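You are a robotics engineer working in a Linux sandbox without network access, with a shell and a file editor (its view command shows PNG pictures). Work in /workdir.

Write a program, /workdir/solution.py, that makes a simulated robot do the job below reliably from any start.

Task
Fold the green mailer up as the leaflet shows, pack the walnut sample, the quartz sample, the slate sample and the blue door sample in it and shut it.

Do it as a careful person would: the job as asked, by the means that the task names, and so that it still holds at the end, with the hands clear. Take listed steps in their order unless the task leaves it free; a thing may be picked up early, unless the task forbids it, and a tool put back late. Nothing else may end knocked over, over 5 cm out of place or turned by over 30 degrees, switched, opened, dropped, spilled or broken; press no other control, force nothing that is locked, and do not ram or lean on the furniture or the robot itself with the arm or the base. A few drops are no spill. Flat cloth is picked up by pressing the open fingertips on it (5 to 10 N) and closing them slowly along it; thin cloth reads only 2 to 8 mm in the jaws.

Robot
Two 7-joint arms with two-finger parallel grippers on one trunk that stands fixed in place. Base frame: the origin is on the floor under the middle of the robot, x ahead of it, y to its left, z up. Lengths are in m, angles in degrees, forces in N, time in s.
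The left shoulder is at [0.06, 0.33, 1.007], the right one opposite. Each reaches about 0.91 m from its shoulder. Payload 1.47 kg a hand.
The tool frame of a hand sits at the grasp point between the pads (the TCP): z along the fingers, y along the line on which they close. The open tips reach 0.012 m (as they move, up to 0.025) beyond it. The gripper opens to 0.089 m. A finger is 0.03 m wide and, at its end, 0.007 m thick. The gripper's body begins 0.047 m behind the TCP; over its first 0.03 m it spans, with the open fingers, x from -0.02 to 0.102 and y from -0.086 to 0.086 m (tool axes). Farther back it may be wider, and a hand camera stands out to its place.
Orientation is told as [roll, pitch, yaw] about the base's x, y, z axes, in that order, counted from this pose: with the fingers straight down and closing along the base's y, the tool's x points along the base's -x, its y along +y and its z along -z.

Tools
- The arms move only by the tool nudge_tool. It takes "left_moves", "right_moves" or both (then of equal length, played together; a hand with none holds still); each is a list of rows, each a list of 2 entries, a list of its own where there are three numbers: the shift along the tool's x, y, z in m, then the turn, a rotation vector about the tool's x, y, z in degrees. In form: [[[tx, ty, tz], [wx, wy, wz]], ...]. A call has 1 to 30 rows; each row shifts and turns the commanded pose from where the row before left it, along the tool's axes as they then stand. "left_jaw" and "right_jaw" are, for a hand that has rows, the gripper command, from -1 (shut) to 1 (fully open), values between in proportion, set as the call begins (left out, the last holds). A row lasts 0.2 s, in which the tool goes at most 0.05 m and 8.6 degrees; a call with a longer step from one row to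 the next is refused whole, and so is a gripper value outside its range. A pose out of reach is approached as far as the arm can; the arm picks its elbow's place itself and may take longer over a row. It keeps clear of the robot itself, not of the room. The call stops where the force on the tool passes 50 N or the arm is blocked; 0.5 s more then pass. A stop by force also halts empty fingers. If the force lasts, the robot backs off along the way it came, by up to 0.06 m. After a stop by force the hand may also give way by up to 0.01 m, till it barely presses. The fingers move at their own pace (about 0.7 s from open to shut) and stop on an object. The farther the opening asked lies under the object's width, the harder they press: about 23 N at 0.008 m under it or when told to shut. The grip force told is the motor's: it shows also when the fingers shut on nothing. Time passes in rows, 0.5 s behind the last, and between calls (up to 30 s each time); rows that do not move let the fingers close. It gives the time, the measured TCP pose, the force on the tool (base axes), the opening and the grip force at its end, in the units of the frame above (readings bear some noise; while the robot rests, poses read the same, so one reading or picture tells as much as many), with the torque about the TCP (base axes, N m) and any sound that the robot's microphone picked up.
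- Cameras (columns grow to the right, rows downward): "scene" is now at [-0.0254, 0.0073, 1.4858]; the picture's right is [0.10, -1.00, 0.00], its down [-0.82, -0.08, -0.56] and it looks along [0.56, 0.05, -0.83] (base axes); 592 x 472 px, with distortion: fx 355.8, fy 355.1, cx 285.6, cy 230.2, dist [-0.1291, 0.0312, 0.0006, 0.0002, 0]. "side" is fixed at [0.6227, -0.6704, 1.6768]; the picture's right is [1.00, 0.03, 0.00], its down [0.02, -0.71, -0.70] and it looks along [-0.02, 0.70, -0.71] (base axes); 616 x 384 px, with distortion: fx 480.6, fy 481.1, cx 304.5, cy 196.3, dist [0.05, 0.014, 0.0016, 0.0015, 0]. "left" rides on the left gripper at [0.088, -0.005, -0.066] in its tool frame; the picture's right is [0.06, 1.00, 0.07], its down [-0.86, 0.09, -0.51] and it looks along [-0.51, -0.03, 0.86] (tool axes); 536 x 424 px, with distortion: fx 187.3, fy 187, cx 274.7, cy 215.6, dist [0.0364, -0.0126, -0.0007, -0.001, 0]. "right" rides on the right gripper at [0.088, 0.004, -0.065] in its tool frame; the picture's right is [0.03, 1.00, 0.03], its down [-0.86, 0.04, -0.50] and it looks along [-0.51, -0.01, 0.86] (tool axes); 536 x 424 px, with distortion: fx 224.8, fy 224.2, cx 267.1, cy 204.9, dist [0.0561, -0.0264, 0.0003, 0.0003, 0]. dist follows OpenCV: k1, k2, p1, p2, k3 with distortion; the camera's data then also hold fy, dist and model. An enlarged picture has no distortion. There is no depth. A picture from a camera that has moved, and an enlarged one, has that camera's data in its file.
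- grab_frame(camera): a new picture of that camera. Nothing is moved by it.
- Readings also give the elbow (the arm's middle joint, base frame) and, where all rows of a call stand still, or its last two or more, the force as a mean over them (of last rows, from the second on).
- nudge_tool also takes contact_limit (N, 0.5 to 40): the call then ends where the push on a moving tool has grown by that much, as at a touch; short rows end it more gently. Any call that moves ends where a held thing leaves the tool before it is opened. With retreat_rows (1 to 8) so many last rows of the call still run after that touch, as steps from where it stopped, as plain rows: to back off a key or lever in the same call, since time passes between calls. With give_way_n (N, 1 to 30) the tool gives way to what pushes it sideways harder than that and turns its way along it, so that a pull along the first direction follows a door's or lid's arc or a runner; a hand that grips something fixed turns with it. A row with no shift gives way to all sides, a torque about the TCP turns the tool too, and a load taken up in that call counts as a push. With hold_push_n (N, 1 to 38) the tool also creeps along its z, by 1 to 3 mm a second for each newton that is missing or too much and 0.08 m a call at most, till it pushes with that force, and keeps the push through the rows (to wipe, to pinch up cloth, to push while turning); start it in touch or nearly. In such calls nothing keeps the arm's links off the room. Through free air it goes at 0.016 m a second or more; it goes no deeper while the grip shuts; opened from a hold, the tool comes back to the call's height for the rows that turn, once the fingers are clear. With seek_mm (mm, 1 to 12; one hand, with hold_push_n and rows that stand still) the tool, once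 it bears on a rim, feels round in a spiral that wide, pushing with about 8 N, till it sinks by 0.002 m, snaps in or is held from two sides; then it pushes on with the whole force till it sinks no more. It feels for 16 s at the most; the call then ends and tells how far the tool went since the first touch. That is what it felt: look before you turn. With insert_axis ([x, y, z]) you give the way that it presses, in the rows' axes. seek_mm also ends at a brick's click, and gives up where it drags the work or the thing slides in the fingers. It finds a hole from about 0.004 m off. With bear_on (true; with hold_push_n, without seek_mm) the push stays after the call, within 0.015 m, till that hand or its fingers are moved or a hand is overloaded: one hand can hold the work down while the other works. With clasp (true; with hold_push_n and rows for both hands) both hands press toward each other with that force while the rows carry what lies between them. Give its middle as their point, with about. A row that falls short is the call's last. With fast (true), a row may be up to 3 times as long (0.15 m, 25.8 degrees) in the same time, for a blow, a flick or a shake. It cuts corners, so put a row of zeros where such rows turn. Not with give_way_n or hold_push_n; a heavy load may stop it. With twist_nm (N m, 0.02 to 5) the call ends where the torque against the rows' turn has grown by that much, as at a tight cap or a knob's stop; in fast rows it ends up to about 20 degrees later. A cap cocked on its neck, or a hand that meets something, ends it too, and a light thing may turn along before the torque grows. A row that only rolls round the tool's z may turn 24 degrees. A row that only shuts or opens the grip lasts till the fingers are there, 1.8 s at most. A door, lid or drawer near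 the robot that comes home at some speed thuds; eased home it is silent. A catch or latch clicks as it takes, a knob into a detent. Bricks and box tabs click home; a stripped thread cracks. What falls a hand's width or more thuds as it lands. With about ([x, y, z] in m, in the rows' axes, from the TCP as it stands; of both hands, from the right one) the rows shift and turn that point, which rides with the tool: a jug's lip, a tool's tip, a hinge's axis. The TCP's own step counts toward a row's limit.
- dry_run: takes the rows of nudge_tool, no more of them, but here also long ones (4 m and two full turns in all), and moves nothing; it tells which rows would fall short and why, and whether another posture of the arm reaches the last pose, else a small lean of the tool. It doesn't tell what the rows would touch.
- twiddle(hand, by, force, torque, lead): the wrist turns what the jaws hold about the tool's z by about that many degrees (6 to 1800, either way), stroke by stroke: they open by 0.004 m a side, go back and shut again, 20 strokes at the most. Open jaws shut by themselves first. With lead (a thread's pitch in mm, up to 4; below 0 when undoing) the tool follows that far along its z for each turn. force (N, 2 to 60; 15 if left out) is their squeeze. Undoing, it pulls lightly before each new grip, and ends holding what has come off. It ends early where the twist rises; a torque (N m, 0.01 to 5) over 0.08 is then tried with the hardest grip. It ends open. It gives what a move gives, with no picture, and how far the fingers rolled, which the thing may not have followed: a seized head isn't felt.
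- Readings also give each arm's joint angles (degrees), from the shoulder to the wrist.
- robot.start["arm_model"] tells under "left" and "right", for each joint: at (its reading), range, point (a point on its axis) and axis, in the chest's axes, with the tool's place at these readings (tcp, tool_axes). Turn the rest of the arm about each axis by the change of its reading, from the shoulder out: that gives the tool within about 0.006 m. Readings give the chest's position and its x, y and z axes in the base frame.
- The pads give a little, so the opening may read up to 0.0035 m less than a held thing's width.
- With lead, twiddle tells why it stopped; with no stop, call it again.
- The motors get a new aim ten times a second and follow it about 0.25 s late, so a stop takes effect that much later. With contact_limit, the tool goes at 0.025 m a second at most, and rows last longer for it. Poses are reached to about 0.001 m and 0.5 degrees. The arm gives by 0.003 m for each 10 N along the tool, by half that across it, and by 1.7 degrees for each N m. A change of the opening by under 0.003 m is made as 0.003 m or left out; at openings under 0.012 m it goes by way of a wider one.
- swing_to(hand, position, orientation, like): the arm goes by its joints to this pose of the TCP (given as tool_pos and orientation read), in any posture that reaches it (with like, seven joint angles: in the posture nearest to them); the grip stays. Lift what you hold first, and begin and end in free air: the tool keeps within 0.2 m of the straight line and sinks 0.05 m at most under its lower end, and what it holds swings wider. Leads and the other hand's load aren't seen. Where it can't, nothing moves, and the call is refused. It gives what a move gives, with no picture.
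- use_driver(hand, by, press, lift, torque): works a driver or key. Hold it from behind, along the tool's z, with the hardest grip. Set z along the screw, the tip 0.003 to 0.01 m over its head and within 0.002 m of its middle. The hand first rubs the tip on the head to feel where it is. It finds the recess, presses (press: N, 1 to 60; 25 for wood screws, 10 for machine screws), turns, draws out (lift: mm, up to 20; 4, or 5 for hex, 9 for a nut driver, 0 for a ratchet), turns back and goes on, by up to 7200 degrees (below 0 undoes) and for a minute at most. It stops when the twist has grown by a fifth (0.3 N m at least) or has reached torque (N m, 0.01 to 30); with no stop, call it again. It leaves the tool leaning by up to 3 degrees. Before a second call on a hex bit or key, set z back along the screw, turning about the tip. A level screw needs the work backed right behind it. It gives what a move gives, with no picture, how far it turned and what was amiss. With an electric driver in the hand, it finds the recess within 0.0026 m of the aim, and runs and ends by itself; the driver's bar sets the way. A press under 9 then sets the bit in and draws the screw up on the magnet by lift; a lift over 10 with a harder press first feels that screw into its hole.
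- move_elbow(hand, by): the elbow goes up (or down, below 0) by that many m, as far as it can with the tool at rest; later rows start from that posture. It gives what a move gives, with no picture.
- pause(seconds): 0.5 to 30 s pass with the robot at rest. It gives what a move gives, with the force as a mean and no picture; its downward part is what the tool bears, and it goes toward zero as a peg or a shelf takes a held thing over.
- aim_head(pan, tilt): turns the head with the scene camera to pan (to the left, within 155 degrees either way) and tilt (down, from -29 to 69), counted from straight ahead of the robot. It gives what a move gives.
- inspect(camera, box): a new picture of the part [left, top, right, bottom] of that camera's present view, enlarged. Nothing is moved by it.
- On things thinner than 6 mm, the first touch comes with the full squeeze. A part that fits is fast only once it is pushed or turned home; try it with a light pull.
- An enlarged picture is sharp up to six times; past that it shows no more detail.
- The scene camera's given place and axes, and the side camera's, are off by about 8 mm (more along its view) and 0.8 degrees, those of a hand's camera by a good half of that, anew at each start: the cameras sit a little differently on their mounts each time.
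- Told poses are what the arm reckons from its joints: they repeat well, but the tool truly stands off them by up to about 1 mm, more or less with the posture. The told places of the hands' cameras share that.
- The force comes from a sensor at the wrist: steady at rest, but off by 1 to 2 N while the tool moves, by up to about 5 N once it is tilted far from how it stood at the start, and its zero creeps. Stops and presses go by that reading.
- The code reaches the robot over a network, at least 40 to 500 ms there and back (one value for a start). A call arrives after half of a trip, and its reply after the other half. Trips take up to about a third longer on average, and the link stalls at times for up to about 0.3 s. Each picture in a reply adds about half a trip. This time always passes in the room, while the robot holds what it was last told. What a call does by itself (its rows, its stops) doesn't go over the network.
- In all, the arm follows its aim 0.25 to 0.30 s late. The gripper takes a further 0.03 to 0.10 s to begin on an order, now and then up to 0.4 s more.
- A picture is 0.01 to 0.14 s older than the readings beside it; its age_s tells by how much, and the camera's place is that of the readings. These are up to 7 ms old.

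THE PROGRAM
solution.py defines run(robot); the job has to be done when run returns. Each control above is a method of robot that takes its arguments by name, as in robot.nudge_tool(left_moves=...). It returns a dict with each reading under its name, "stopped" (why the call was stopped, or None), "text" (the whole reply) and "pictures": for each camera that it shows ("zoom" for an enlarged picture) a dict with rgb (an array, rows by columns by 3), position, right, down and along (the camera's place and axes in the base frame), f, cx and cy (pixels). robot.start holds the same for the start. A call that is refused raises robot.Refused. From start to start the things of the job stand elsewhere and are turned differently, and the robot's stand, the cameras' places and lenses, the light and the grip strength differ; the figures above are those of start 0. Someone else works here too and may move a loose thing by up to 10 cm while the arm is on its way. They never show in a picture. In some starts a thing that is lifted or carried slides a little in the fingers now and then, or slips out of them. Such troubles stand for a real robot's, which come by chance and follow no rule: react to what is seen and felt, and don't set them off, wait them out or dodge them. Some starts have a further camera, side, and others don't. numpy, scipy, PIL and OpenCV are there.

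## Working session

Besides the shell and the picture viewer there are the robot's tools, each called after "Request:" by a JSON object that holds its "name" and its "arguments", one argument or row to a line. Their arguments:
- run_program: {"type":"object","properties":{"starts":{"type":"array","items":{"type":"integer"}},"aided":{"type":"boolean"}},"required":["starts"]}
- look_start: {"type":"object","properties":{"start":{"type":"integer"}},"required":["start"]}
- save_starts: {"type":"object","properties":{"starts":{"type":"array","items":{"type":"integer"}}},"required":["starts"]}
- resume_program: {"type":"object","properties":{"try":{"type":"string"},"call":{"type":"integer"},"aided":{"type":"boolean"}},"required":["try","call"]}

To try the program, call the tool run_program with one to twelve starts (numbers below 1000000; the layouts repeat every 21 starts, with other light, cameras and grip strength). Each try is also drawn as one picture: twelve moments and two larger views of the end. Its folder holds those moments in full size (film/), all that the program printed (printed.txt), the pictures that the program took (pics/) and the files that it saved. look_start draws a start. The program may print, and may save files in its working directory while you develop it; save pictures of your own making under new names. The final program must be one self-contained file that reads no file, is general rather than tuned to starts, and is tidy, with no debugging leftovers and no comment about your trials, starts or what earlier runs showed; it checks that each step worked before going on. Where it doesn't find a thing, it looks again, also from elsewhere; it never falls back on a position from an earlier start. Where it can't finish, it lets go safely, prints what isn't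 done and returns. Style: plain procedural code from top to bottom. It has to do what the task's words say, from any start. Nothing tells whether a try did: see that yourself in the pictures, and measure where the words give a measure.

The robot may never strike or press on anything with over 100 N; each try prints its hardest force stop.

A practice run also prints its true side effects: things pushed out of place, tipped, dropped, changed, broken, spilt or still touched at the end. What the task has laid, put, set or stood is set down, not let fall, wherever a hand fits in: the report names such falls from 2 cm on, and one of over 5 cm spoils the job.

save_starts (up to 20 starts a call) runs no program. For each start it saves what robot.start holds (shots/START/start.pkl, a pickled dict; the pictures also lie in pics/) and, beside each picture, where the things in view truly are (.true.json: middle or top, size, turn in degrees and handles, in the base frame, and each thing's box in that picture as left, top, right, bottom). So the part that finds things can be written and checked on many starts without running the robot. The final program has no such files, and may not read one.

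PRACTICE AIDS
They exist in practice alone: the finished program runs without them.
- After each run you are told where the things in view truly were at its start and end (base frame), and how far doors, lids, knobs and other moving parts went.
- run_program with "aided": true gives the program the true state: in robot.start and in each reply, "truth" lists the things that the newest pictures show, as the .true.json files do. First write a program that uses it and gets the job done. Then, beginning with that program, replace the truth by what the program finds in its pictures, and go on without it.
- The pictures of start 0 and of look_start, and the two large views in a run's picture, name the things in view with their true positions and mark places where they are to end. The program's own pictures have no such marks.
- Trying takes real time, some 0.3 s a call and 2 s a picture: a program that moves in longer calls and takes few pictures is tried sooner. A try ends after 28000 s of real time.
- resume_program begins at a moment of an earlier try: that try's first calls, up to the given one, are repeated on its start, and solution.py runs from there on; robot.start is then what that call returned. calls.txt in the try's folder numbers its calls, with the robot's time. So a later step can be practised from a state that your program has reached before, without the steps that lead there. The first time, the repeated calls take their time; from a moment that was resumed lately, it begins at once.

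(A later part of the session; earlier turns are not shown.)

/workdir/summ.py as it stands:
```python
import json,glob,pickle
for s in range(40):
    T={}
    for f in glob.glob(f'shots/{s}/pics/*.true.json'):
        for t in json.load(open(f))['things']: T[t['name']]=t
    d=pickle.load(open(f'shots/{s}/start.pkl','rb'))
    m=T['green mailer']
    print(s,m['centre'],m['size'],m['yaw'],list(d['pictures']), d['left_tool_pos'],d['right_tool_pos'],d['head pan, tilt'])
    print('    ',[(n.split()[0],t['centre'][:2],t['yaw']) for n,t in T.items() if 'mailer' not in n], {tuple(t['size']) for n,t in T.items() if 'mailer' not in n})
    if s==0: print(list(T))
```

View /tmp/m.png

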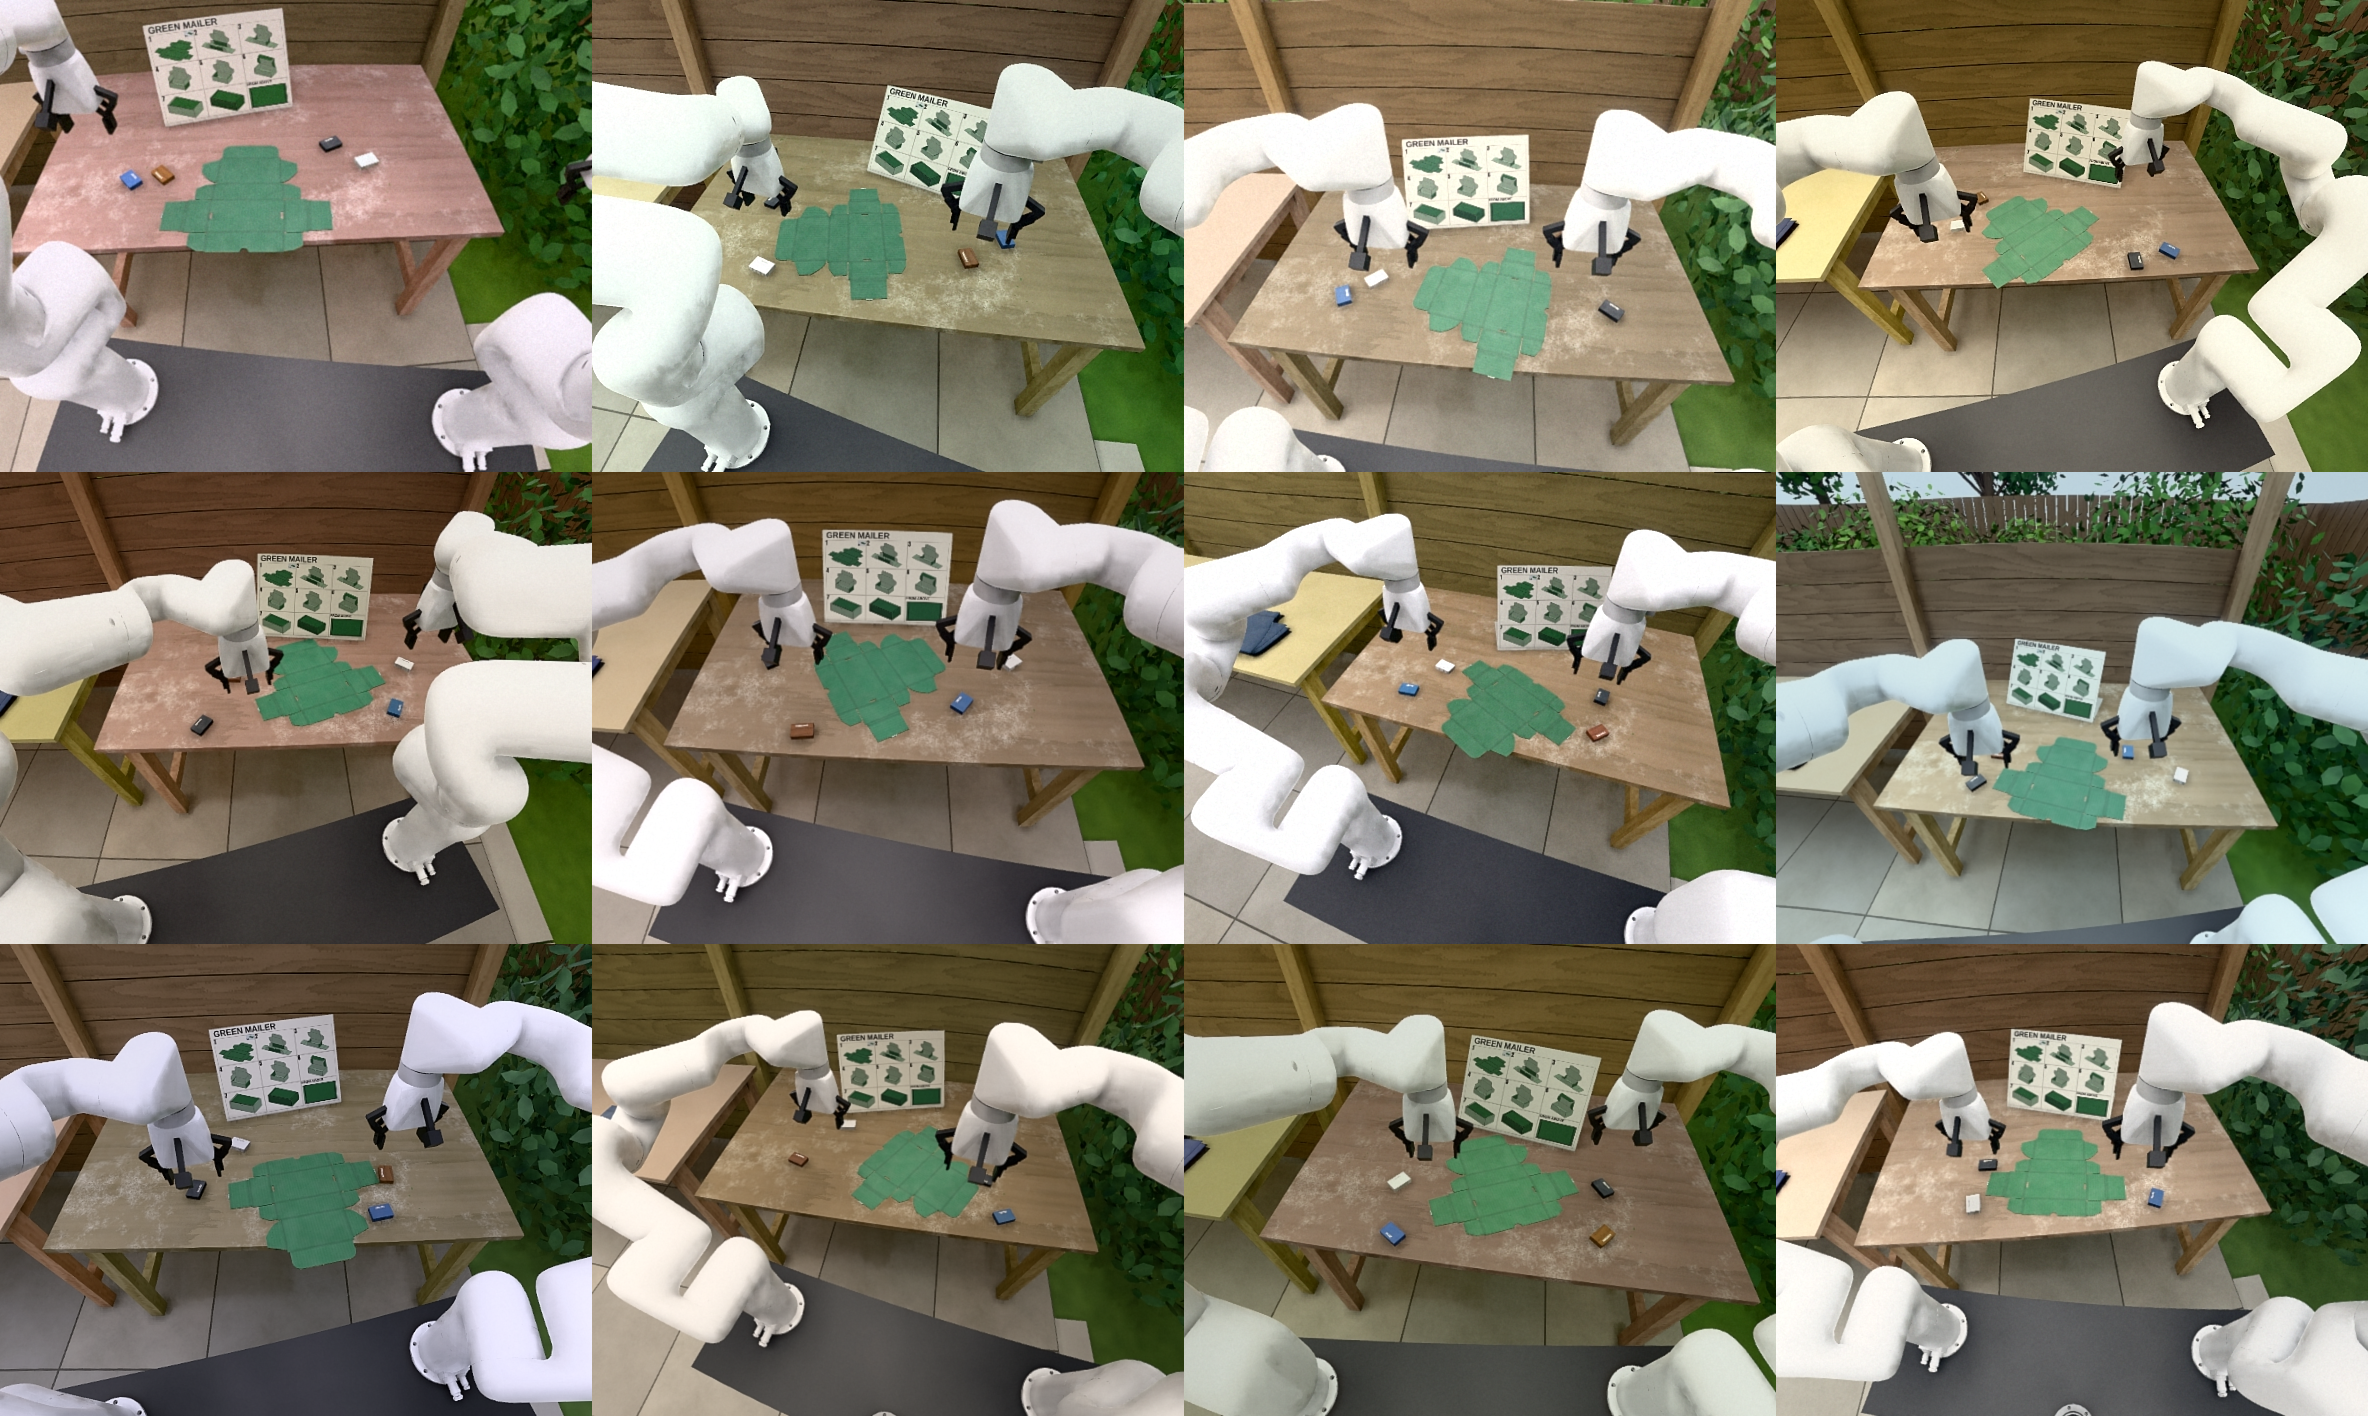

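```bash
cd /workdir && cat > solution.py <<'E'
import numpy as np
def run(robot):
    r=robot.inspect(camera='scene',box=[140,0,300,130])
    print(r['text'])
    for b in ([148,25,200,70],[195,20,245,62],[238,17,290,58],[152,60,205,97],[198,54,248,92],[240,48,292,86],[158,90,208,125],[200,85,250,120],[243,77,295,115]):
        r=robot.inspect(camera='scene',box=b)
    r=robot.inspect(camera='scene',box=[150,135,340,265])
    r=robot.inspect(camera='left',box=[10,60,270,270])
    r=robot.inspect(camera='left',box=[150,90,270,190])
    r=robot.inspect(camera='side',box=[200,150,400,300])
    r=robot.inspect(camera='scene',box=[10,20,140,140])
    print({k:v for k,v in r['pictures']['zoom'].items() if k!='rgb'}, r['pictures']['zoom']['rgb'].shape)
E
```

```text
(no output)
```

Request:
{"name": "run_program", "arguments": {
  "starts": [0],
  "aided": true
}}

```text
start 0: the program ran to its end; ended at 5 s after 15 calls; force stops 0; side effects: none; picture: runs/003_start0/film.png
truly, at the start (base frame, m): green mailer middle [0.51, 0.157, 0.746], turned -84.0 degrees; walnut sample middle [0.625, 0.413, 0.752], turned -129.0 degrees; green mailer inside top [0.514, 0.157, 0.747], turned -84.0 degrees; quartz sample middle [0.732, -0.159, 0.752], turned -62.0 degrees; slate sample middle [0.794, -0.055, 0.752], turned 124.0 degrees; blue door sample middle [0.599, 0.499, 0.752], turned 50.0 degrees; green mailer left inner wall middle [0.491, 0.347, 0.746], turned to 0.0 degrees (shut 90.0, open 0.0); green mailer left wall top middle [0.494, 0.316, 0.746], turned to -0.0 degrees (shut 90.0, open 0.0); green mailer left outer wall middle [0.497, 0.284, 0.746], turned to -0.0 degrees (shut 90.0, open 0.0); green mailer left back ear middle [0.577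, 0.281, 0.746], turned to 0.0 degrees (shut 90.0, open 0.0); green mailer left front ear middle [0.42, 0.266, 0.746], turned to -0.0 degrees (shut 90.0, open 0.0); green mailer left lid wing middle [0.658, 0.28, 0.746], turned to 0.0 degrees (shut 90.0, open 0.0); green mailer back wall middle [0.59, 0.165, 0.746], turned to -0.0 degrees (shut 90.0, open 0.0); green mailer front wall middle [0.43, 0.149, 0.746], turned to -0.0 degrees (shut 90.0, open 0.0); green mailer lid middle [0.669, 0.173, 0.746], turned to -0.0 degrees (shut 90.0, open 0.0)
truly, at the end (base frame, m): green mailer middle [0.51, 0.157, 0.746], turned -84.0 degrees; walnut sample middle [0.625, 0.413, 0.752], turned -129.0 degrees; green mailer inside top [0.514, 0.157, 0.747], turned -84.0 degrees; quartz sample middle [0.732, -0.159, 0.752], turned -62.0 degrees; slate sample middle [0.794, -0.055, 0.752], turned 124.0 degrees; blue door sample middle [0.599, 0.499, 0.752], turned 50.0 degrees; green mailer left inner wall middle [0.491, 0.347, 0.746], turned to 0.0 degrees (shut 90.0, open 0.0); green mailer left wall top middle [0.494, 0.316, 0.746], turned to -0.0 degrees (shut 90.0, open 0.0); green mailer left outer wall middle [0.497, 0.284, 0.746], turned to -0.0 degrees (shut 90.0, open 0.0); green mailer left back ear middle [0.577, 0.281, 0.746], turned to 0.0 degrees (shut 90.0, open 0.0); green mailer left front ear middle [0.42, 0.266, 0.746], turned to -0.0 degrees (shut 90.0, open 0.0); green mailer left lid wing middle [0.658, 0.28, 0.746], turned to 0.0 degrees (shut 90.0, open 0.0); green mailer back wall middle [0.59, 0.165, 0.746], turned to -0.0 degrees (shut 90.0, open 0.0); green mailer front wall middle [0.43, 0.149, 0.746], turned to -0.0 degrees (shut 90.0, open 0.0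); green mailer lid middle [0.669, 0.173, 0.746], turned to -0.0 degrees (shut 90.0, open 0.0)
truly, parts that move: green mailer left inner wall turns from 90 (shut) to 0 (open) degrees: 0 at the start, 0 to 0 on the way, 0 at the end; green mailer left wall top turns from 90 (shut) to 0 (open) degrees: -0 at the start, -0 to -0 on the way, -0 at the end; green mailer left outer wall turns from 90 (shut) to 0 (open) degrees: -0 at the start, -0 to -0 on the way, -0 at the end; green mailer left back ear turns from 90 (shut) to 0 (open) degrees: 0 at the start, 0 to 0 on the way, 0 at the end; green mailer left front ear turns from 90 (shut) to 0 (open) degrees: -0 at the start, -0 to -0 on the way, -0 at the end; green mailer left lid wing turns from 90 (shut) to 0 (open) degrees: 0 at the start, 0 to 0 on the way, 0 at the end; green mailer back wall turns from 90 (shut) to 0 (open) degrees: -0 at the start, -0 to -0 on the way, -0 at the end; green mailer front wall turns from 90 (shut) to 0 (open) degrees: -0 at the start, -0 to -0 on the way, -0 at the end
3.22 times; it has an f, cx and cy of its own
{'position': array([-0.0254,  0.0073,  1.4858]), 'right': array([ 0.0956, -0.9954,  0.    ]), 'down': array([-0.8247, -0.0792, -0.5601]), 'along': array([ 0.5575,  0.0536, -0.8285]), 'f': 1176.6, 'cx': 1057.4, 'cy': 784.7, 'age_s': 0.135} (476, 592, 3)
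```

```bash
cd /workdir && ls -R runs/003_start0 | head -80; cat runs/003_start0/printed.txt | head -30; cat runs/003_start0/calls.txt
```

```text
runs/003_start0:
calls.txt
film
film.png
pics
printed.txt
solution.py

runs/003_start0/film:
00_0s.png
01_0s.png
02_0s.png
03_0s.png
04_0s.png
05_0s.png
06_5s.png
07_5s.png
08_5s.png
09_5s.png
10_5s.png
11_5s.png

runs/003_start0/pics:
000_left.json
000_left.png
000_right.json
000_right.png
000_scene.json
000_scene.png
000_side.json
000_side.png
001_zoom.json
001_zoom.png
002_zoom.json
002_zoom.png
003_zoom.json
003_zoom.png
004_zoom.json
004_zoom.png
005_zoom.json
005_zoom.png
006_zoom.json
006_zoom.png
007_zoom.json
007_zoom.png
008_zoom.json
008_zoom.png
009_zoom.json
009_zoom.png
010_zoom.json
010_zoom.png
011_zoom.json
011_zoom.png
012_zoom.json
012_zoom.png
013_zoom.json
013_zoom.png
014_zoom.json
014_zoom.png
015_zoom.json
015_zoom.png
3.22 times; it has an f, cx and cy of its own
{'position': array([-0.0254,  0.0073,  1.4858]), 'right': array([ 0.0956, -0.9954,  0.    ]), 'down': array([-0.8247, -0.0792, -0.5601]), 'along': array([ 0.5575,  0.0536, -0.8285]), 'f': 1176.6, 'cx': 1057.4, 'cy': 784.7, 'age_s': 0.135} (476, 592, 3)
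1 0.1 s inspect
2 0.5 s inspect
3 0.8 s inspect
4 1.1 s inspect
5 1.5 s inspect
6 1.8 s inspect
7 2.1 s inspect
8 2.4 s inspect
9 2.7 s inspect
10 3.0 s inspect
11 3.4 s inspect
12 3.7 s inspect
13 4.0 s inspect
14 4.3 s inspect
15 4.7 s inspect
```

```bash
cd /workdir && cat > mont.py <<'E'
import sys
from PIL import Image, ImageDraw
def mont(files,out,cols=3,scale=1.0):
    ims=[Image.open(f).convert('RGB') for f in files]
    w=max(i.width for i in ims);h=max(i.height for i in ims)
    rows=(len(ims)+cols-1)//cols
    W=Image.new('RGB',(w*cols,h*rows))
    for k,i in enumerate(ims):
        ImageDraw.Draw(i).text((3,3),'/'.join(files[k].split('/')[-1:]),fill=(255,255,0))
        W.paste(i,((k%cols)*w,(k//cols)*h))
    if scale!=1: W=W.resize((int(W.width*scale),int(W.height*scale)),Image.LANCZOS)
    W.save(out)
if __name__=='__main__':
    mont(sys.argv[3:],'/tmp/m.png',int(sys.argv[1]),float(sys.argv[2]))
E
python3 mont.py 3 1 runs/003_start0/pics/00[2-9]_zoom.png runs/003_start0/pics/010_zoom.png; cp /tmp/m.png /tmp/m1.png;  python3 mont.py 3 1 runs/003_start0/pics/001_zoom.png runs/003_start0/pics/01[1-5]_zoom.png
```

```text
(no output)
```

View /tmp/m1.png

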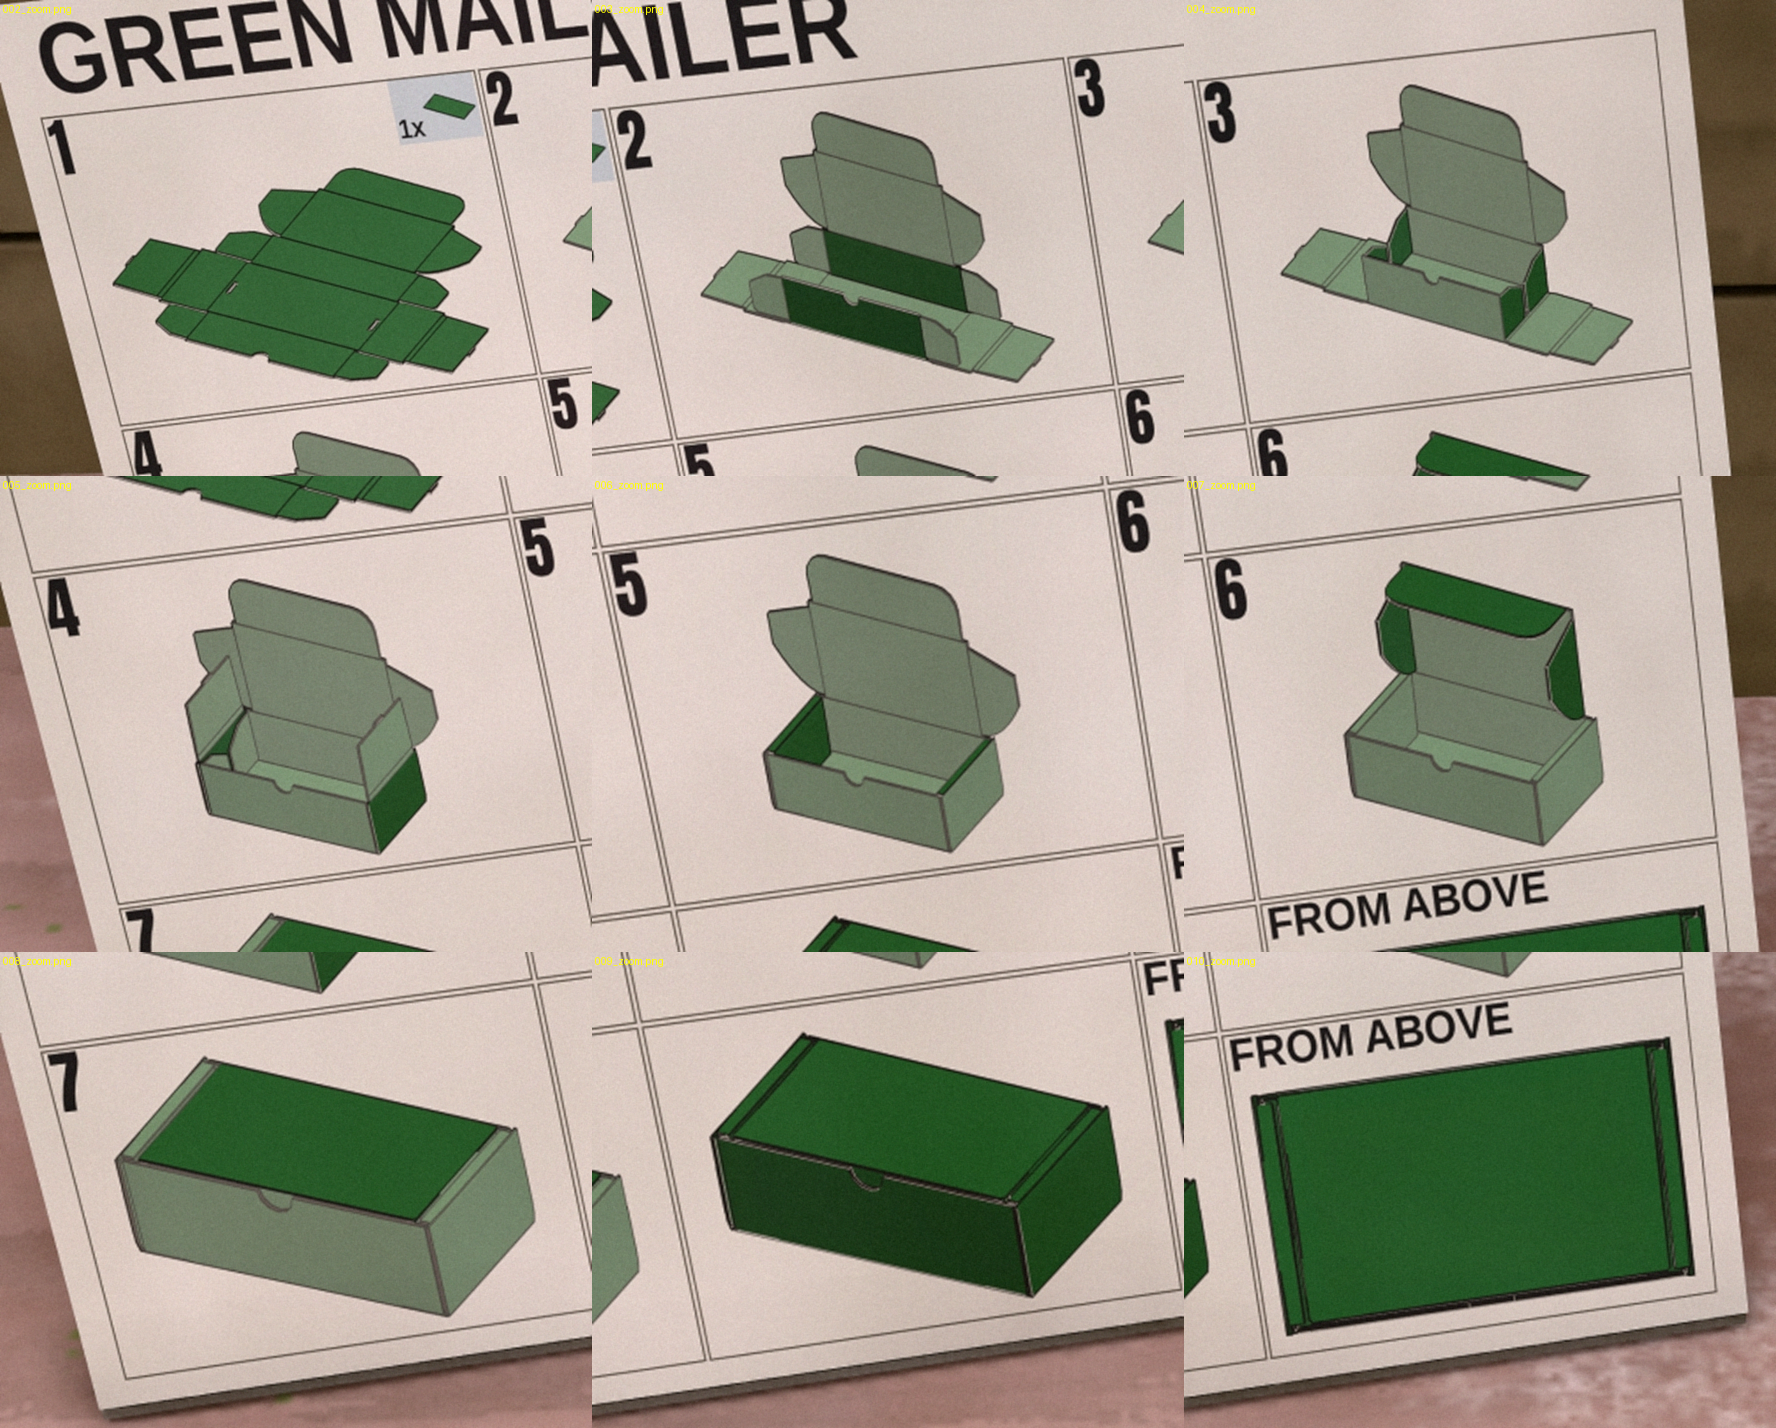

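View /tmp/m.png

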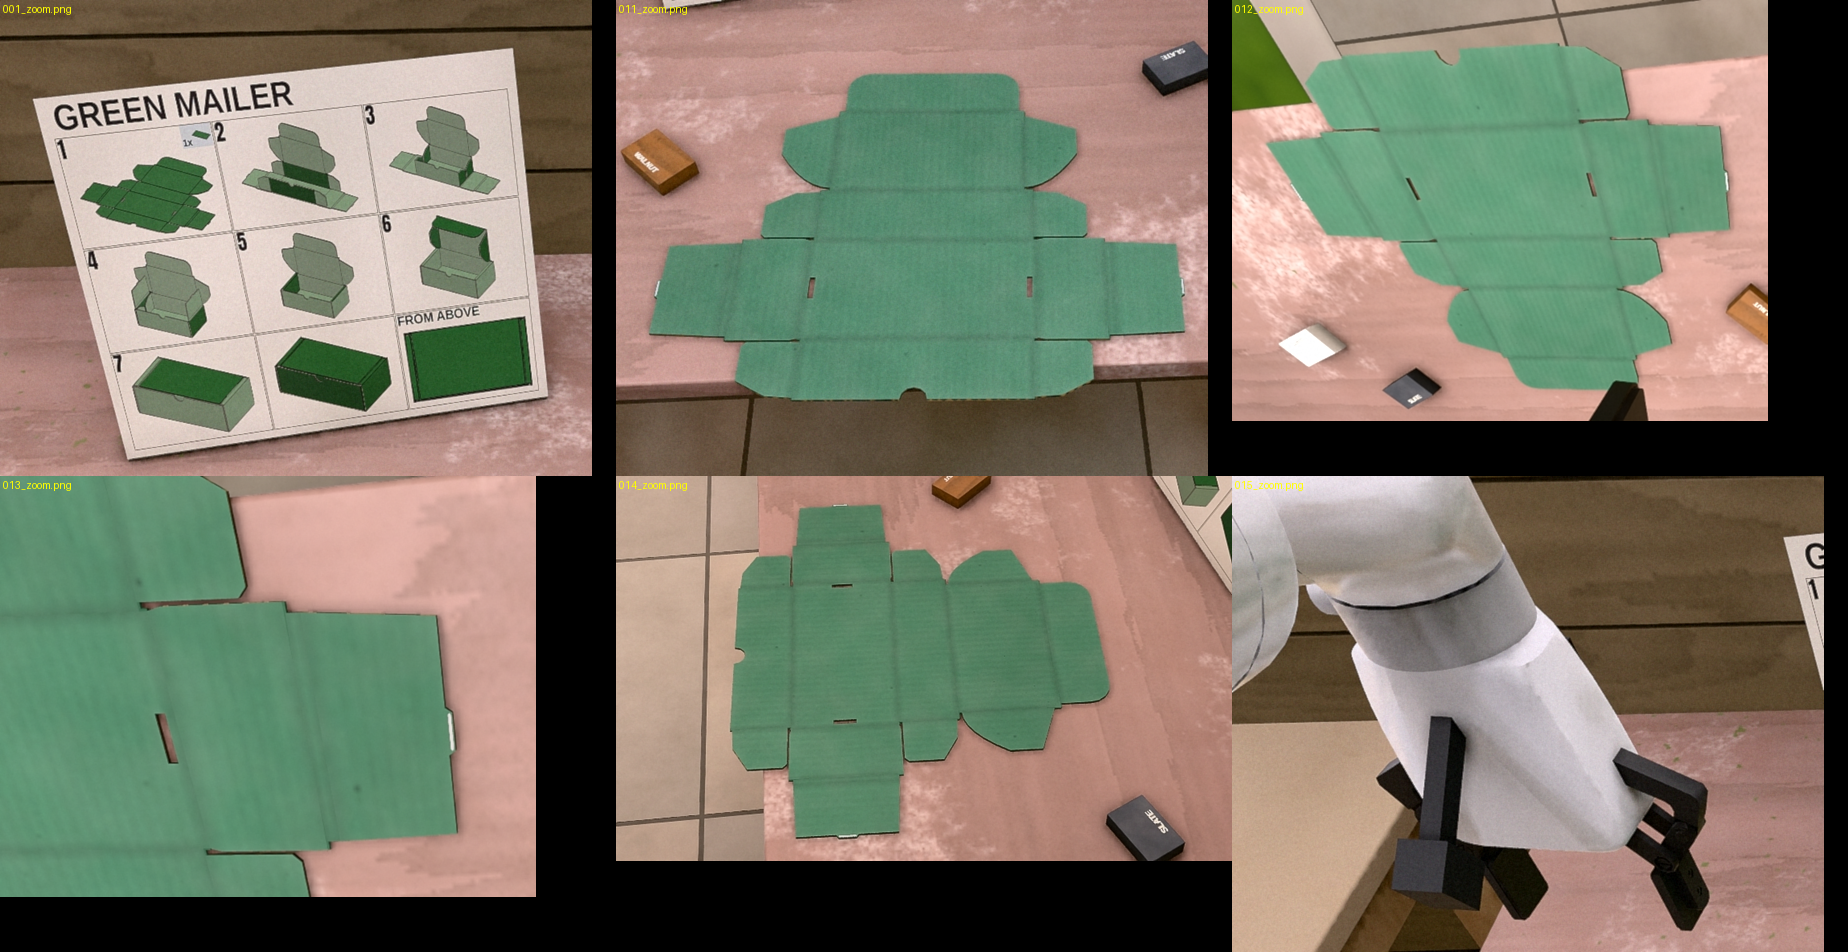

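```bash
cd /workdir && mkdir -p dev
cat > dev/lib0.py <<'E'
import numpy as np
from scipy.spatial.transform import Rotation as Rot
np.set_printoptions(precision=4,suppress=True,linewidth=200)
DOWN=np.diag([-1.,1.,-1.])
def meas(r,h):
    return np.array(r[h+'_tool_pos']), Rot.from_euler('xyz',r[h+'_orientation'],degrees=True).as_matrix()@DOWN
class S: pass
def init(robot):
    S.robot=robot; S.r=robot.start
    S.cmd={h:meas(S.r,h) for h in ('left','right')}
def rot(axis,deg):
    a=np.array(axis,float); return Rot.from_rotvec(a/np.linalg.norm(a)*np.radians(deg)).as_matrix()
def move(left=None,right=None,step=0.04,turn=8.0,jaws={},wait=0,**kw):
    paths={h:(p if isinstance(p,list) else [p]) for h,p in (('left',left),('right',right)) if p is not None}
    n=max(len(p) for p in paths.values())
    seq={h:[S.cmd[h]] for h in paths}
    for i in range(n):
        k=1
        for h,p in paths.items():
            a=seq[h][-1]; b=p[min(i,len(p)-1)]
            k=max(k,int(np.ceil(np.linalg.norm(b[0]-a[0])/step-1e-6)),int(np.ceil(np.degrees(Rot.from_matrix(a[1].T@b[1]).magnitude())/turn-1e-6)))
        for h,p in paths.items():
            a=seq[h][-1]; b=p[min(i,len(p)-1)]
            w=Rot.from_matrix(a[1].T@b[1]).as_rotvec()
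            for j in range(1,k+1):
                seq[h].append((a[0]+(b[0]-a[0])*j/k,a[1]@Rot.from_rotvec(w*j/k).as_matrix()))
    for h in seq: seq[h]+= [seq[h][-1]]*wait
    N=len(next(iter(seq.values())))-1
    for s in range(0,N,30):
        args=dict(kw)
        for h in seq:
            q=seq[h][s:s+31]
            args[h+'_moves']=[[(a[1].T@(b[0]-a[0])).tolist(),np.degrees(Rot.from_matrix(a[1].T@b[1]).as_rotvec()).tolist()] for a,b in zip(q,q[1:])]
            if h in jaws: args[h+'_jaw']=jaws[h]
            S.cmd[h]=q[-1]
        S.r=S.robot.nudge_tool(**args)
        if S.r['stopped']:
            print('STOP',S.r['stopped'])
            for h in seq: S.cmd[h]=meas(S.r,h)
            break
    return S.r
def truth(r=None):
    t=(r or S.r).get('truth')
    if isinstance(t,dict): t=t['things']
    return {x['name'].replace('green mailer ',''):x for x in (t or [])}
def angles():
    T=truth()
    return ' '.join(f"{k.replace('left ','L')}={v['now']}" for k,v in T.items() if 'now' in v)+' | '+(str((T['green mailer']['centre'],T['green mailer']['yaw'],T['green mailer']['tilt'])) if 'green mailer' in T else '')
def rep(tag,h):
    p,R=meas(S.r,h)
    print(tag,h[0],'t',S.r['time_s'],'p',p,'err',(p-S.cmd[h][0])*1000,'F',S.r[h+'_ft_force'],'w',S.r[h+'_width'],angles())
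E
cat > dev/e1.py <<'E'
def run(robot):
    import time,os
    print(os.getcwd())
    init(robot)
    T=truth(); c=np.array(T['green mailer']['centre']); c[2]=0.744
    Rm=rot([0,0,1],-84.2)
    def W(u,v,z): return c+Rm@np.array([u,v,z])
    Rz=rot([0,0,1],5.8)@DOWN
    tip=0.0245
    def P(u,v,z,R): return (W(u,v,z)-R[:,2]*tip,R)
    t0=time.time()
    r=move(left=P(-0.235,0.025,0.03,Rz),right=P(0.03,0,0.03,Rz),jaws={'left':-1,'right':-1})
    print(r['text']); print(list(r.keys()), list(r['pictures'].keys()), time.time()-t0)
    rep('a','left');rep('a','right')
    r=move(left=P(-0.235,0.025,-0.01,Rz),step=0.003,contact_limit=3); rep('table','left'); print(r['text'])
    r=move(left=S.cmd['left'],wait=2); rep('table','left')
    r=move(right=P(0.03,0,-0.01,Rz),step=0.003,contact_limit=3); rep('base','right')
    r=move(right=S.cmd['right'],wait=2); rep('base','right')
    for i in range(4):
        p,R=S.cmd['right']; move(right=(p-[0,0,0.001],R),wait=2); rep('base','right')
    for i in range(3):
        p,R=S.cmd['left']; move(left=(p+[0,0,0.0005],R),wait=2); rep('up','left')
    p,R=S.cmd['left']; r=move(left=(p+Rm@[0.02,0,0],R),step=0.001,contact_limit=2.5); rep('edge','left')
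    r=move(left=S.cmd['left'],wait=2); rep('edge','left')
    robot.inspect(camera='left',box=[200,220,350,370])
    robot.inspect(camera='scene',box=[130,150,230,240])
    for i in range(5):
        p,R=S.cmd['left']; move(left=(p+Rm@[0.0001*(i+1),0,0.004],R),wait=2); rep('lift','left')
    S.r=robot.grab_frame(camera='scene'); print(angles())
    robot.inspect(camera='left',box=[200,220,350,370])
    robot.inspect(camera='scene',box=[130,150,230,240])
    print(time.time()-t0)
E
cat dev/lib0.py dev/e1.py > solution.py
```

```text
(no output)
```

Request:
{"name": "run_program", "arguments": {
  "starts": [0],
  "aided": true
}}

```text
start 0: the program ran to its end; ended at 38 s after 24 calls; force stops 0; side effects: none; picture: runs/004_start0/film.png
truly, at the start (base frame, m): green mailer middle [0.51, 0.157, 0.746], turned -84.0 degrees; walnut sample middle [0.625, 0.413, 0.752], turned -129.0 degrees; green mailer inside top [0.514, 0.157, 0.747], turned -84.0 degrees; quartz sample middle [0.732, -0.159, 0.752], turned -62.0 degrees; slate sample middle [0.794, -0.055, 0.752], turned 124.0 degrees; blue door sample middle [0.599, 0.499, 0.752], turned 50.0 degrees; green mailer left inner wall middle [0.491, 0.347, 0.746], turned to 0.0 degrees (shut 90.0, open 0.0); green mailer left wall top middle [0.494, 0.316, 0.746], turned to -0.0 degrees (shut 90.0, open 0.0); green mailer left outer wall middle [0.497, 0.284, 0.746], turned to -0.0 degrees (shut 90.0, open 0.0); green mailer left back ear middle [0.577, 0.281, 0.746], turned to 0.0 degrees (shut 90.0, open 0.0); green mailer left front ear middle [0.42, 0.266, 0.746], turned to -0.0 degrees (shut 90.0, open 0.0); green mailer left lid wing middle [0.658, 0.28, 0.746], turned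 to 0.0 degrees (shut 90.0, open 0.0); green mailer back wall middle [0.59, 0.165, 0.746], turned to -0.0 degrees (shut 90.0, open 0.0); green mailer front wall middle [0.43, 0.149, 0.746], turned to -0.0 degrees (shut 90.0, open 0.0); green mailer lid middle [0.669, 0.173, 0.746], turned to -0.0 degrees (shut 90.0, open 0.0)
truly, at the end (base frame, m): green mailer middle [0.51, 0.157, 0.746], turned -84.0 degrees; walnut sample middle [0.625, 0.413, 0.752], turned -129.0 degrees; green mailer inside top [0.514, 0.157, 0.747], turned -84.0 degrees; quartz sample middle [0.732, -0.159, 0.752], turned -62.0 degrees; slate sample middle [0.794, -0.055, 0.752], turned 124.0 degrees; blue door sample middle [0.599, 0.499, 0.752], turned 50.0 degrees; green mailer right outer wall middle [0.523, 0.03, 0.746], turned to -0.0 degrees (shut 90.0, open 0.0); green mailer right wall top middle [0.526, -0.002, 0.746], turned to -0.0 degrees (shut 90.0, open 0.0); green mailer right front ear middle [0.443, 0.032, 0.746], turned to -0.0 degrees (shut 90.0, open 0.0); green mailer left inner wall middle [0.491, 0.347, 0.746], turned to 0.0 degrees (shut 90.0, open 0.0); green mailer left wall top middle [0.494, 0.316, 0.746], turned to -0.0 degrees (shut 90.0, open 0.0); green mailer right inner wall middle [0.529, -0.034, 0.746], turned to 0.0 degrees (shut 90.0, open 0.0); green mailer right back ear middle [0.6, 0.048, 0.746], turned to 0.0 degrees (shut 90.0, open 0.0); green mailer left outer wall middle [0.497, 0.284, 0.746], turned to -0.0 degrees (shut 90.0, open 0.0); green mailer front wall middle [0.43, 0.149, 0.746], turned to -0.0 degrees (shut 90.0, open 0.0); green mailer left back ear middle [0.577, 0.281, 0.746], turned to 0.0 degrees (shut 90.0, open 0.0)
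truly, parts that move: green mailer left inner wall turns from 90 (shut) to 0 (open) degrees: 0 at the start, 0 to 0 on the way, 0 at the end; green mailer left wall top turns from 90 (shut) to 0 (open) degrees: -0 at the start, -0 to -0 on the way, -0 at the end; green mailer left outer wall turns from 90 (shut) to 0 (open) degrees: -0 at the start, -0 to -0 on the way, -0 at the end; green mailer left back ear turns from 90 (shut) to 0 (open) degrees: 0 at the start, 0 to 0 on the way, 0 at the end; green mailer left front ear turns from 90 (shut) to 0 (open) degrees: -0 at the start, -0 to -0 on the way, -0 at the end; green mailer left lid wing turns from 90 (shut) to 0 (open) degrees: 0 at the start, 0 to 0 on the way, 0 at the end; green mailer back wall turns from 90 (shut) to 0 (open) degrees: -0 at the start, -0 to -0 on the way, -0 at the end; green mailer front wall turns from 90 (shut) to 0 (open) degrees: -0 at the start, -0 to -0 on the way, -0 at the end
ack ear=0.0 Louter wall=-0.0 front wall=-0.0 Lback ear=0.0 | ([0.51, 0.157, 0.746], -84.0, 0)
edge l t 28.6 p [0.5109 0.3786 0.7862] err [-2.2449  5.1742 26.2   ] F [0.0, 0.0, 0.1] w 0.0 right outer wall=-0.0 Linner wall=0.0 right wall top=-0.0 right front ear=-0.0 Lwall top=-0.0 right inner wall=0.0 Louter wall=-0.0 right back ear=0.0 Lback ear=0.0 front wall=-0.0 | ([0.51, 0.157, 0.746], -84.0, 0)
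edge l t 29.9 p [0.5109 0.3788 0.7863] err [-2.2449  5.3742 26.3   ] F [-0.1, -0.2, 0.3] w 0.0 right outer wall=-0.0 Linner wall=0.0 right wall top=-0.0 right front ear=-0.0 Lwall top=-0.0 right inner wall=0.0 Louter wall=-0.0 right back ear=0.0 Lback ear=0.0 front wall=-0.0 | ([0.51, 0.157, 0.746], -84.0, 0)
lift l t 32.0 p [0.5107 0.3788 0.7905] err [-2.455   5.4737 26.5   ] F [0.0, -0.4, 0.4] w 0.0 right outer wall=-0.0 Linner wall=0.0 right wall top=-0.0 right front ear=-0.0 Lwall top=-0.0 right inner wall=0.0 right back ear=0.0 Louter wall=-0.0 Lback ear=0.0 front wall=-0.0 | ([0.51, 0.157, 0.746], -84.0, 0)
lift l t 33.3 p [0.5106 0.3788 0.7947] err [-2.5752  5.6727 26.7   ] F [-0.3, 0.1, 0.4] w 0.0 right outer wall=-0.0 Linner wall=0.0 right wall top=-0.0 right front ear=-0.0 Lwall top=-0.0 right inner wall=0.0 right back ear=0.0 Louter wall=-0.0 Lback ear=0.0 front wall=-0.0 | ([0.51, 0.157, 0.746], -84.0, 0)
lift l t 34.7 p [0.5104 0.3789 0.7989] err [-2.8055  6.0712 26.9   ] F [0.0, -0.1, 0.1] w 0.0 right outer wall=-0.0 right wall top=-0.0 Linner wall=0.0 right front ear=-0.0 Lwall top=-0.0 right inner wall=0.0 right back ear=0.0 Louter wall=-0.0 front wall=-0.0 Lback ear=0.0 | ([0.51, 0.157, 0.746], -84.0, 0)
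lift l t 36.1 p [0.5106 0.3777 0.8017] err [-2.646   5.2691 25.7   ] F [-0.1, -0.4, -0.1] w 0.0 right outer wall=-0.0 right wall top=-0.0 Linner wall=0.0 right front ear=-0.0 Lwall top=-0.0 right inner wall=0.0 right back ear=0.0 Louter wall=-0.0 front wall=-0.0 Lback ear=0.0 | ([0.51, 0.157, 0.746], -84.0, 0)
lift l t 37.4 p [0.5105 0.378  0.8063] err [-2.7965  6.0666 26.3   ] F [-0.1, -0.1, 0.2] w 0.0 right outer wall=-0.0 right wall top=-0.0 right front ear=-0.0 Linner wall=0.0 Lwall top=-0.0 right inner wall=0.0 right back ear=0.0 Louter wall=-0.0 front wall=-0.0 Lback ear=0.0 | ([0.51, 0.157, 0.746], -84.0, 0)
right outer wall=-0.0 right wall top=-0.0 right front ear=-0.0 Linner wall=0.0 Lwall top=-0.0 right inner wall=0.0 right back ear=0.0 Louter wall=-0.0 front wall=-0.0 Lback ear=0.0 | ([0.51, 0.157, 0.746], -84.0, 0)
38.2118353843689
```

```bash
cd /workdir && cut -c1-135 runs/004_start0/printed.txt | head -90; ls runs/004_start0/pics | wc -l; ls runs/004_start0/pics | head -20
```

```text
/workdir/runs/004_start0
time_s: 4.2
left_tool_pos: [0.5084, 0.399, 0.8257]
left_orientation: [0.0, 0.2, 4.8]
left_ft_force: [0.0, -0.3, 0.3]
left_moment: [0.05, 0.0, 0.0]
left_width: 0.0
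left_grasp_force: 18.2
left_joint angles: [-5.3, 9.6, -3.5, 130.8, 0.8, 39.9, 175.5]
left_elbow: [0.16, 0.3421, 1.287]
right_tool_pos: [0.5016, 0.0473, 0.8233]
right_orientation: [0.0, 0.1, 5.0]
right_ft_force: [0.3, 0.0, 0.1]
right_moment: [0.02, 0.04, 0.0]
right_width: 0.0
right_grasp_force: 18.6
right_joint angles: [-85.5, -90.2, 80.7, 93.9, 89.5, 99.3, 175.5]
right_elbow: [0.089, -0.0341, 1.0152]
right hand out of reach, approached as far as the arm can: row 16 (row 16: joint 7 at its end (1 is at the shoulder); short by 0.009 m 
left joints allow a turn about the tool's z of: [360.0, 0.0]
right joints allow a turn about the tool's z of: [0.0, -350.0]
chest position: [0.0, 0.0001, 1.0071]
chest axes: [[1.0, 0.0001, 0.0], [-0.0001, 1.0, 0.0], [0.0, 0.0, 1.0]]
head pan, tilt: [5.5, 55.9]
['stopped', 'text', 'time_s', 'left_tool_pos', 'left_orientation', 'left_ft_force', 'left_moment', 'left_width', 'left_grasp_force', 'l
a l t 4.2 p [0.5084 0.399  0.8257] err [-2.7238  5.6766 27.2   ] F [0.0, -0.3, 0.3] w 0.0 right outer wall=-0.0 right wall top=-0.0 Lin
a r t 4.2 p [0.5016 0.0473 0.8233] err [-11.4317 -79.8536  24.8   ] F [0.3, 0.0, 0.1] w 0.0 right outer wall=-0.0 right wall top=-0.0 L
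table l t 7.8 p [0.5091 0.3992 0.7848] err [-2.0238  5.8766 26.3   ] F [0.0, -0.3, 0.1] w 0.0 Linner wall=0.0 right outer wall=-0.0 Lwa
time_s: 7.8
left_tool_pos: [0.5091, 0.3992, 0.7848]
left_orientation: [0.0, 0.3, 4.8]
left_ft_force: [0.0, -0.3, 0.1]
left_moment: [0.04, -0.01, 0.02]
left_width: 0.0
left_grasp_force: 18.9
left_joint angles: [-5.2, 15.1, -3.5, 131.7, 1.6, 33.5, 175.0]
left_elbow: [0.1861, 0.3449, 1.276]
right_tool_pos: [0.5016, 0.0463, 0.8244]
right_orientation: [0.0, 0.0, 4.9]
right_ft_force: [0.2, -0.2, 0.1]
right_moment: [0.04, 0.02, 0.0]
right_width: 0.0
right_grasp_force: 18.5
right_joint angles: [-85.4, -90.0, 80.7, 94.2, 89.4, 99.3, 175.4]
right_elbow: [0.0881, -0.0339, 1.0148]
left joints allow a turn about the tool's z of: [360.0, 0.0]
chest position: [0.0, 0.0001, 1.0071]
chest axes: [[1.0, 0.0, 0.0], [0.0, 1.0, 0.0], [0.0, 0.0, 1.0]]
head pan, tilt: [5.5, 55.9]
table l t 9.2 p [0.5091 0.3992 0.785 ] err [-2.0238  5.8766 26.5   ] F [0.1, -0.4, 0.1] w 0.0 Linner wall=0.0 right outer wall=-0.0 Lwa
base r t 12.8 p [0.5015 0.0466 0.7838] err [-11.5317 -80.5536  25.3   ] F [0.0, 0.0, -0.1] w 0.0 right outer wall=-0.0 right wall top=-
base r t 14.2 p [0.5015 0.0466 0.7839] err [-11.5317 -80.5536  25.4   ] F [0.0, -0.2, 0.1] w 0.0 right outer wall=-0.0 right wall top=-
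base r t 15.5 p [0.5014 0.0466 0.783 ] err [-11.6317 -80.5536  25.5   ] F [0.1, -0.2, 0.0] w 0.0 right outer wall=-0.0 right wall top=-
base r t 16.9 p [0.5014 0.0465 0.7819] err [-11.6317 -80.6536  25.4   ] F [0.0, 0.1, -0.2] w 0.0 right outer wall=-0.0 right wall top=-
base r t 18.3 p [0.5015 0.0465 0.781 ] err [-11.5317 -80.6536  25.5   ] F [0.0, -0.2, 0.0] w 0.0 right outer wall=-0.0 right wall top=-
base r t 19.7 p [0.5013 0.0466 0.7799] err [-11.7317 -80.5536  25.4   ] F [-0.3, 0.1, 0.2] w 0.0 right outer wall=-0.0 right wall top=-
up l t 21.0 p [0.5091 0.3992 0.785 ] err [-2.0238  5.8766 26.    ] F [-0.1, -0.3, 0.2] w 0.0 right outer wall=-0.0 right wall top=-0.0 
up l t 22.4 p [0.5092 0.3991 0.786 ] err [-1.9238  5.7766 26.5   ] F [-0.4, -0.5, 0.3] w 0.0 right outer wall=-0.0 right wall top=-0.0 
up l t 23.8 p [0.5092 0.3991 0.786 ] err [-1.9238  5.7766 26.    ] F [-0.3, -0.2, 0.4] w 0.0 right outer wall=-0.0 right wall top=-0.0 
edge l t 28.6 p [0.5109 0.3786 0.7862] err [-2.2449  5.1742 26.2   ] F [0.0, 0.0, 0.1] w 0.0 right outer wall=-0.0 Linner wall=0.0 righ
edge l t 29.9 p [0.5109 0.3788 0.7863] err [-2.2449  5.3742 26.3   ] F [-0.1, -0.2, 0.3] w 0.0 right outer wall=-0.0 Linner wall=0.0 ri
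lift l t 32.0 p [0.5107 0.3788 0.7905] err [-2.455   5.4737 26.5   ] F [0.0, -0.4, 0.4] w 0.0 right outer wall=-0.0 Linner wall=0.0 rig
lift l t 33.3 p [0.5106 0.3788 0.7947] err [-2.5752  5.6727 26.7   ] F [-0.3, 0.1, 0.4] w 0.0 right outer wall=-0.0 Linner wall=0.0 rig
lift l t 34.7 p [0.5104 0.3789 0.7989] err [-2.8055  6.0712 26.9   ] F [0.0, -0.1, 0.1] w 0.0 right outer wall=-0.0 right wall top=-0.0
lift l t 36.1 p [0.5106 0.3777 0.8017] err [-2.646   5.2691 25.7   ] F [-0.1, -0.4, -0.1] w 0.0 right outer wall=-0.0 right wall top=-0
lift l t 37.4 p [0.5105 0.378  0.8063] err [-2.7965  6.0666 26.3   ] F [-0.1, -0.1, 0.2] w 0.0 right outer wall=-0.0 right wall top=-0.
right outer wall=-0.0 right wall top=-0.0 right front ear=-0.0 Linner wall=0.0 Lwall top=-0.0 right inner wall=0.0 right back ear=0.0 L
38.2118353843689
18
000_left.json
000_left.png
000_right.json
000_right.png
000_scene.json
000_scene.png
000_side.json
000_side.png
019_zoom.json
019_zoom.png
020_zoom.json
020_zoom.png
027_scene.json
027_scene.png
028_zoom.json
028_zoom.png
029_zoom.json
029_zoom.png
```

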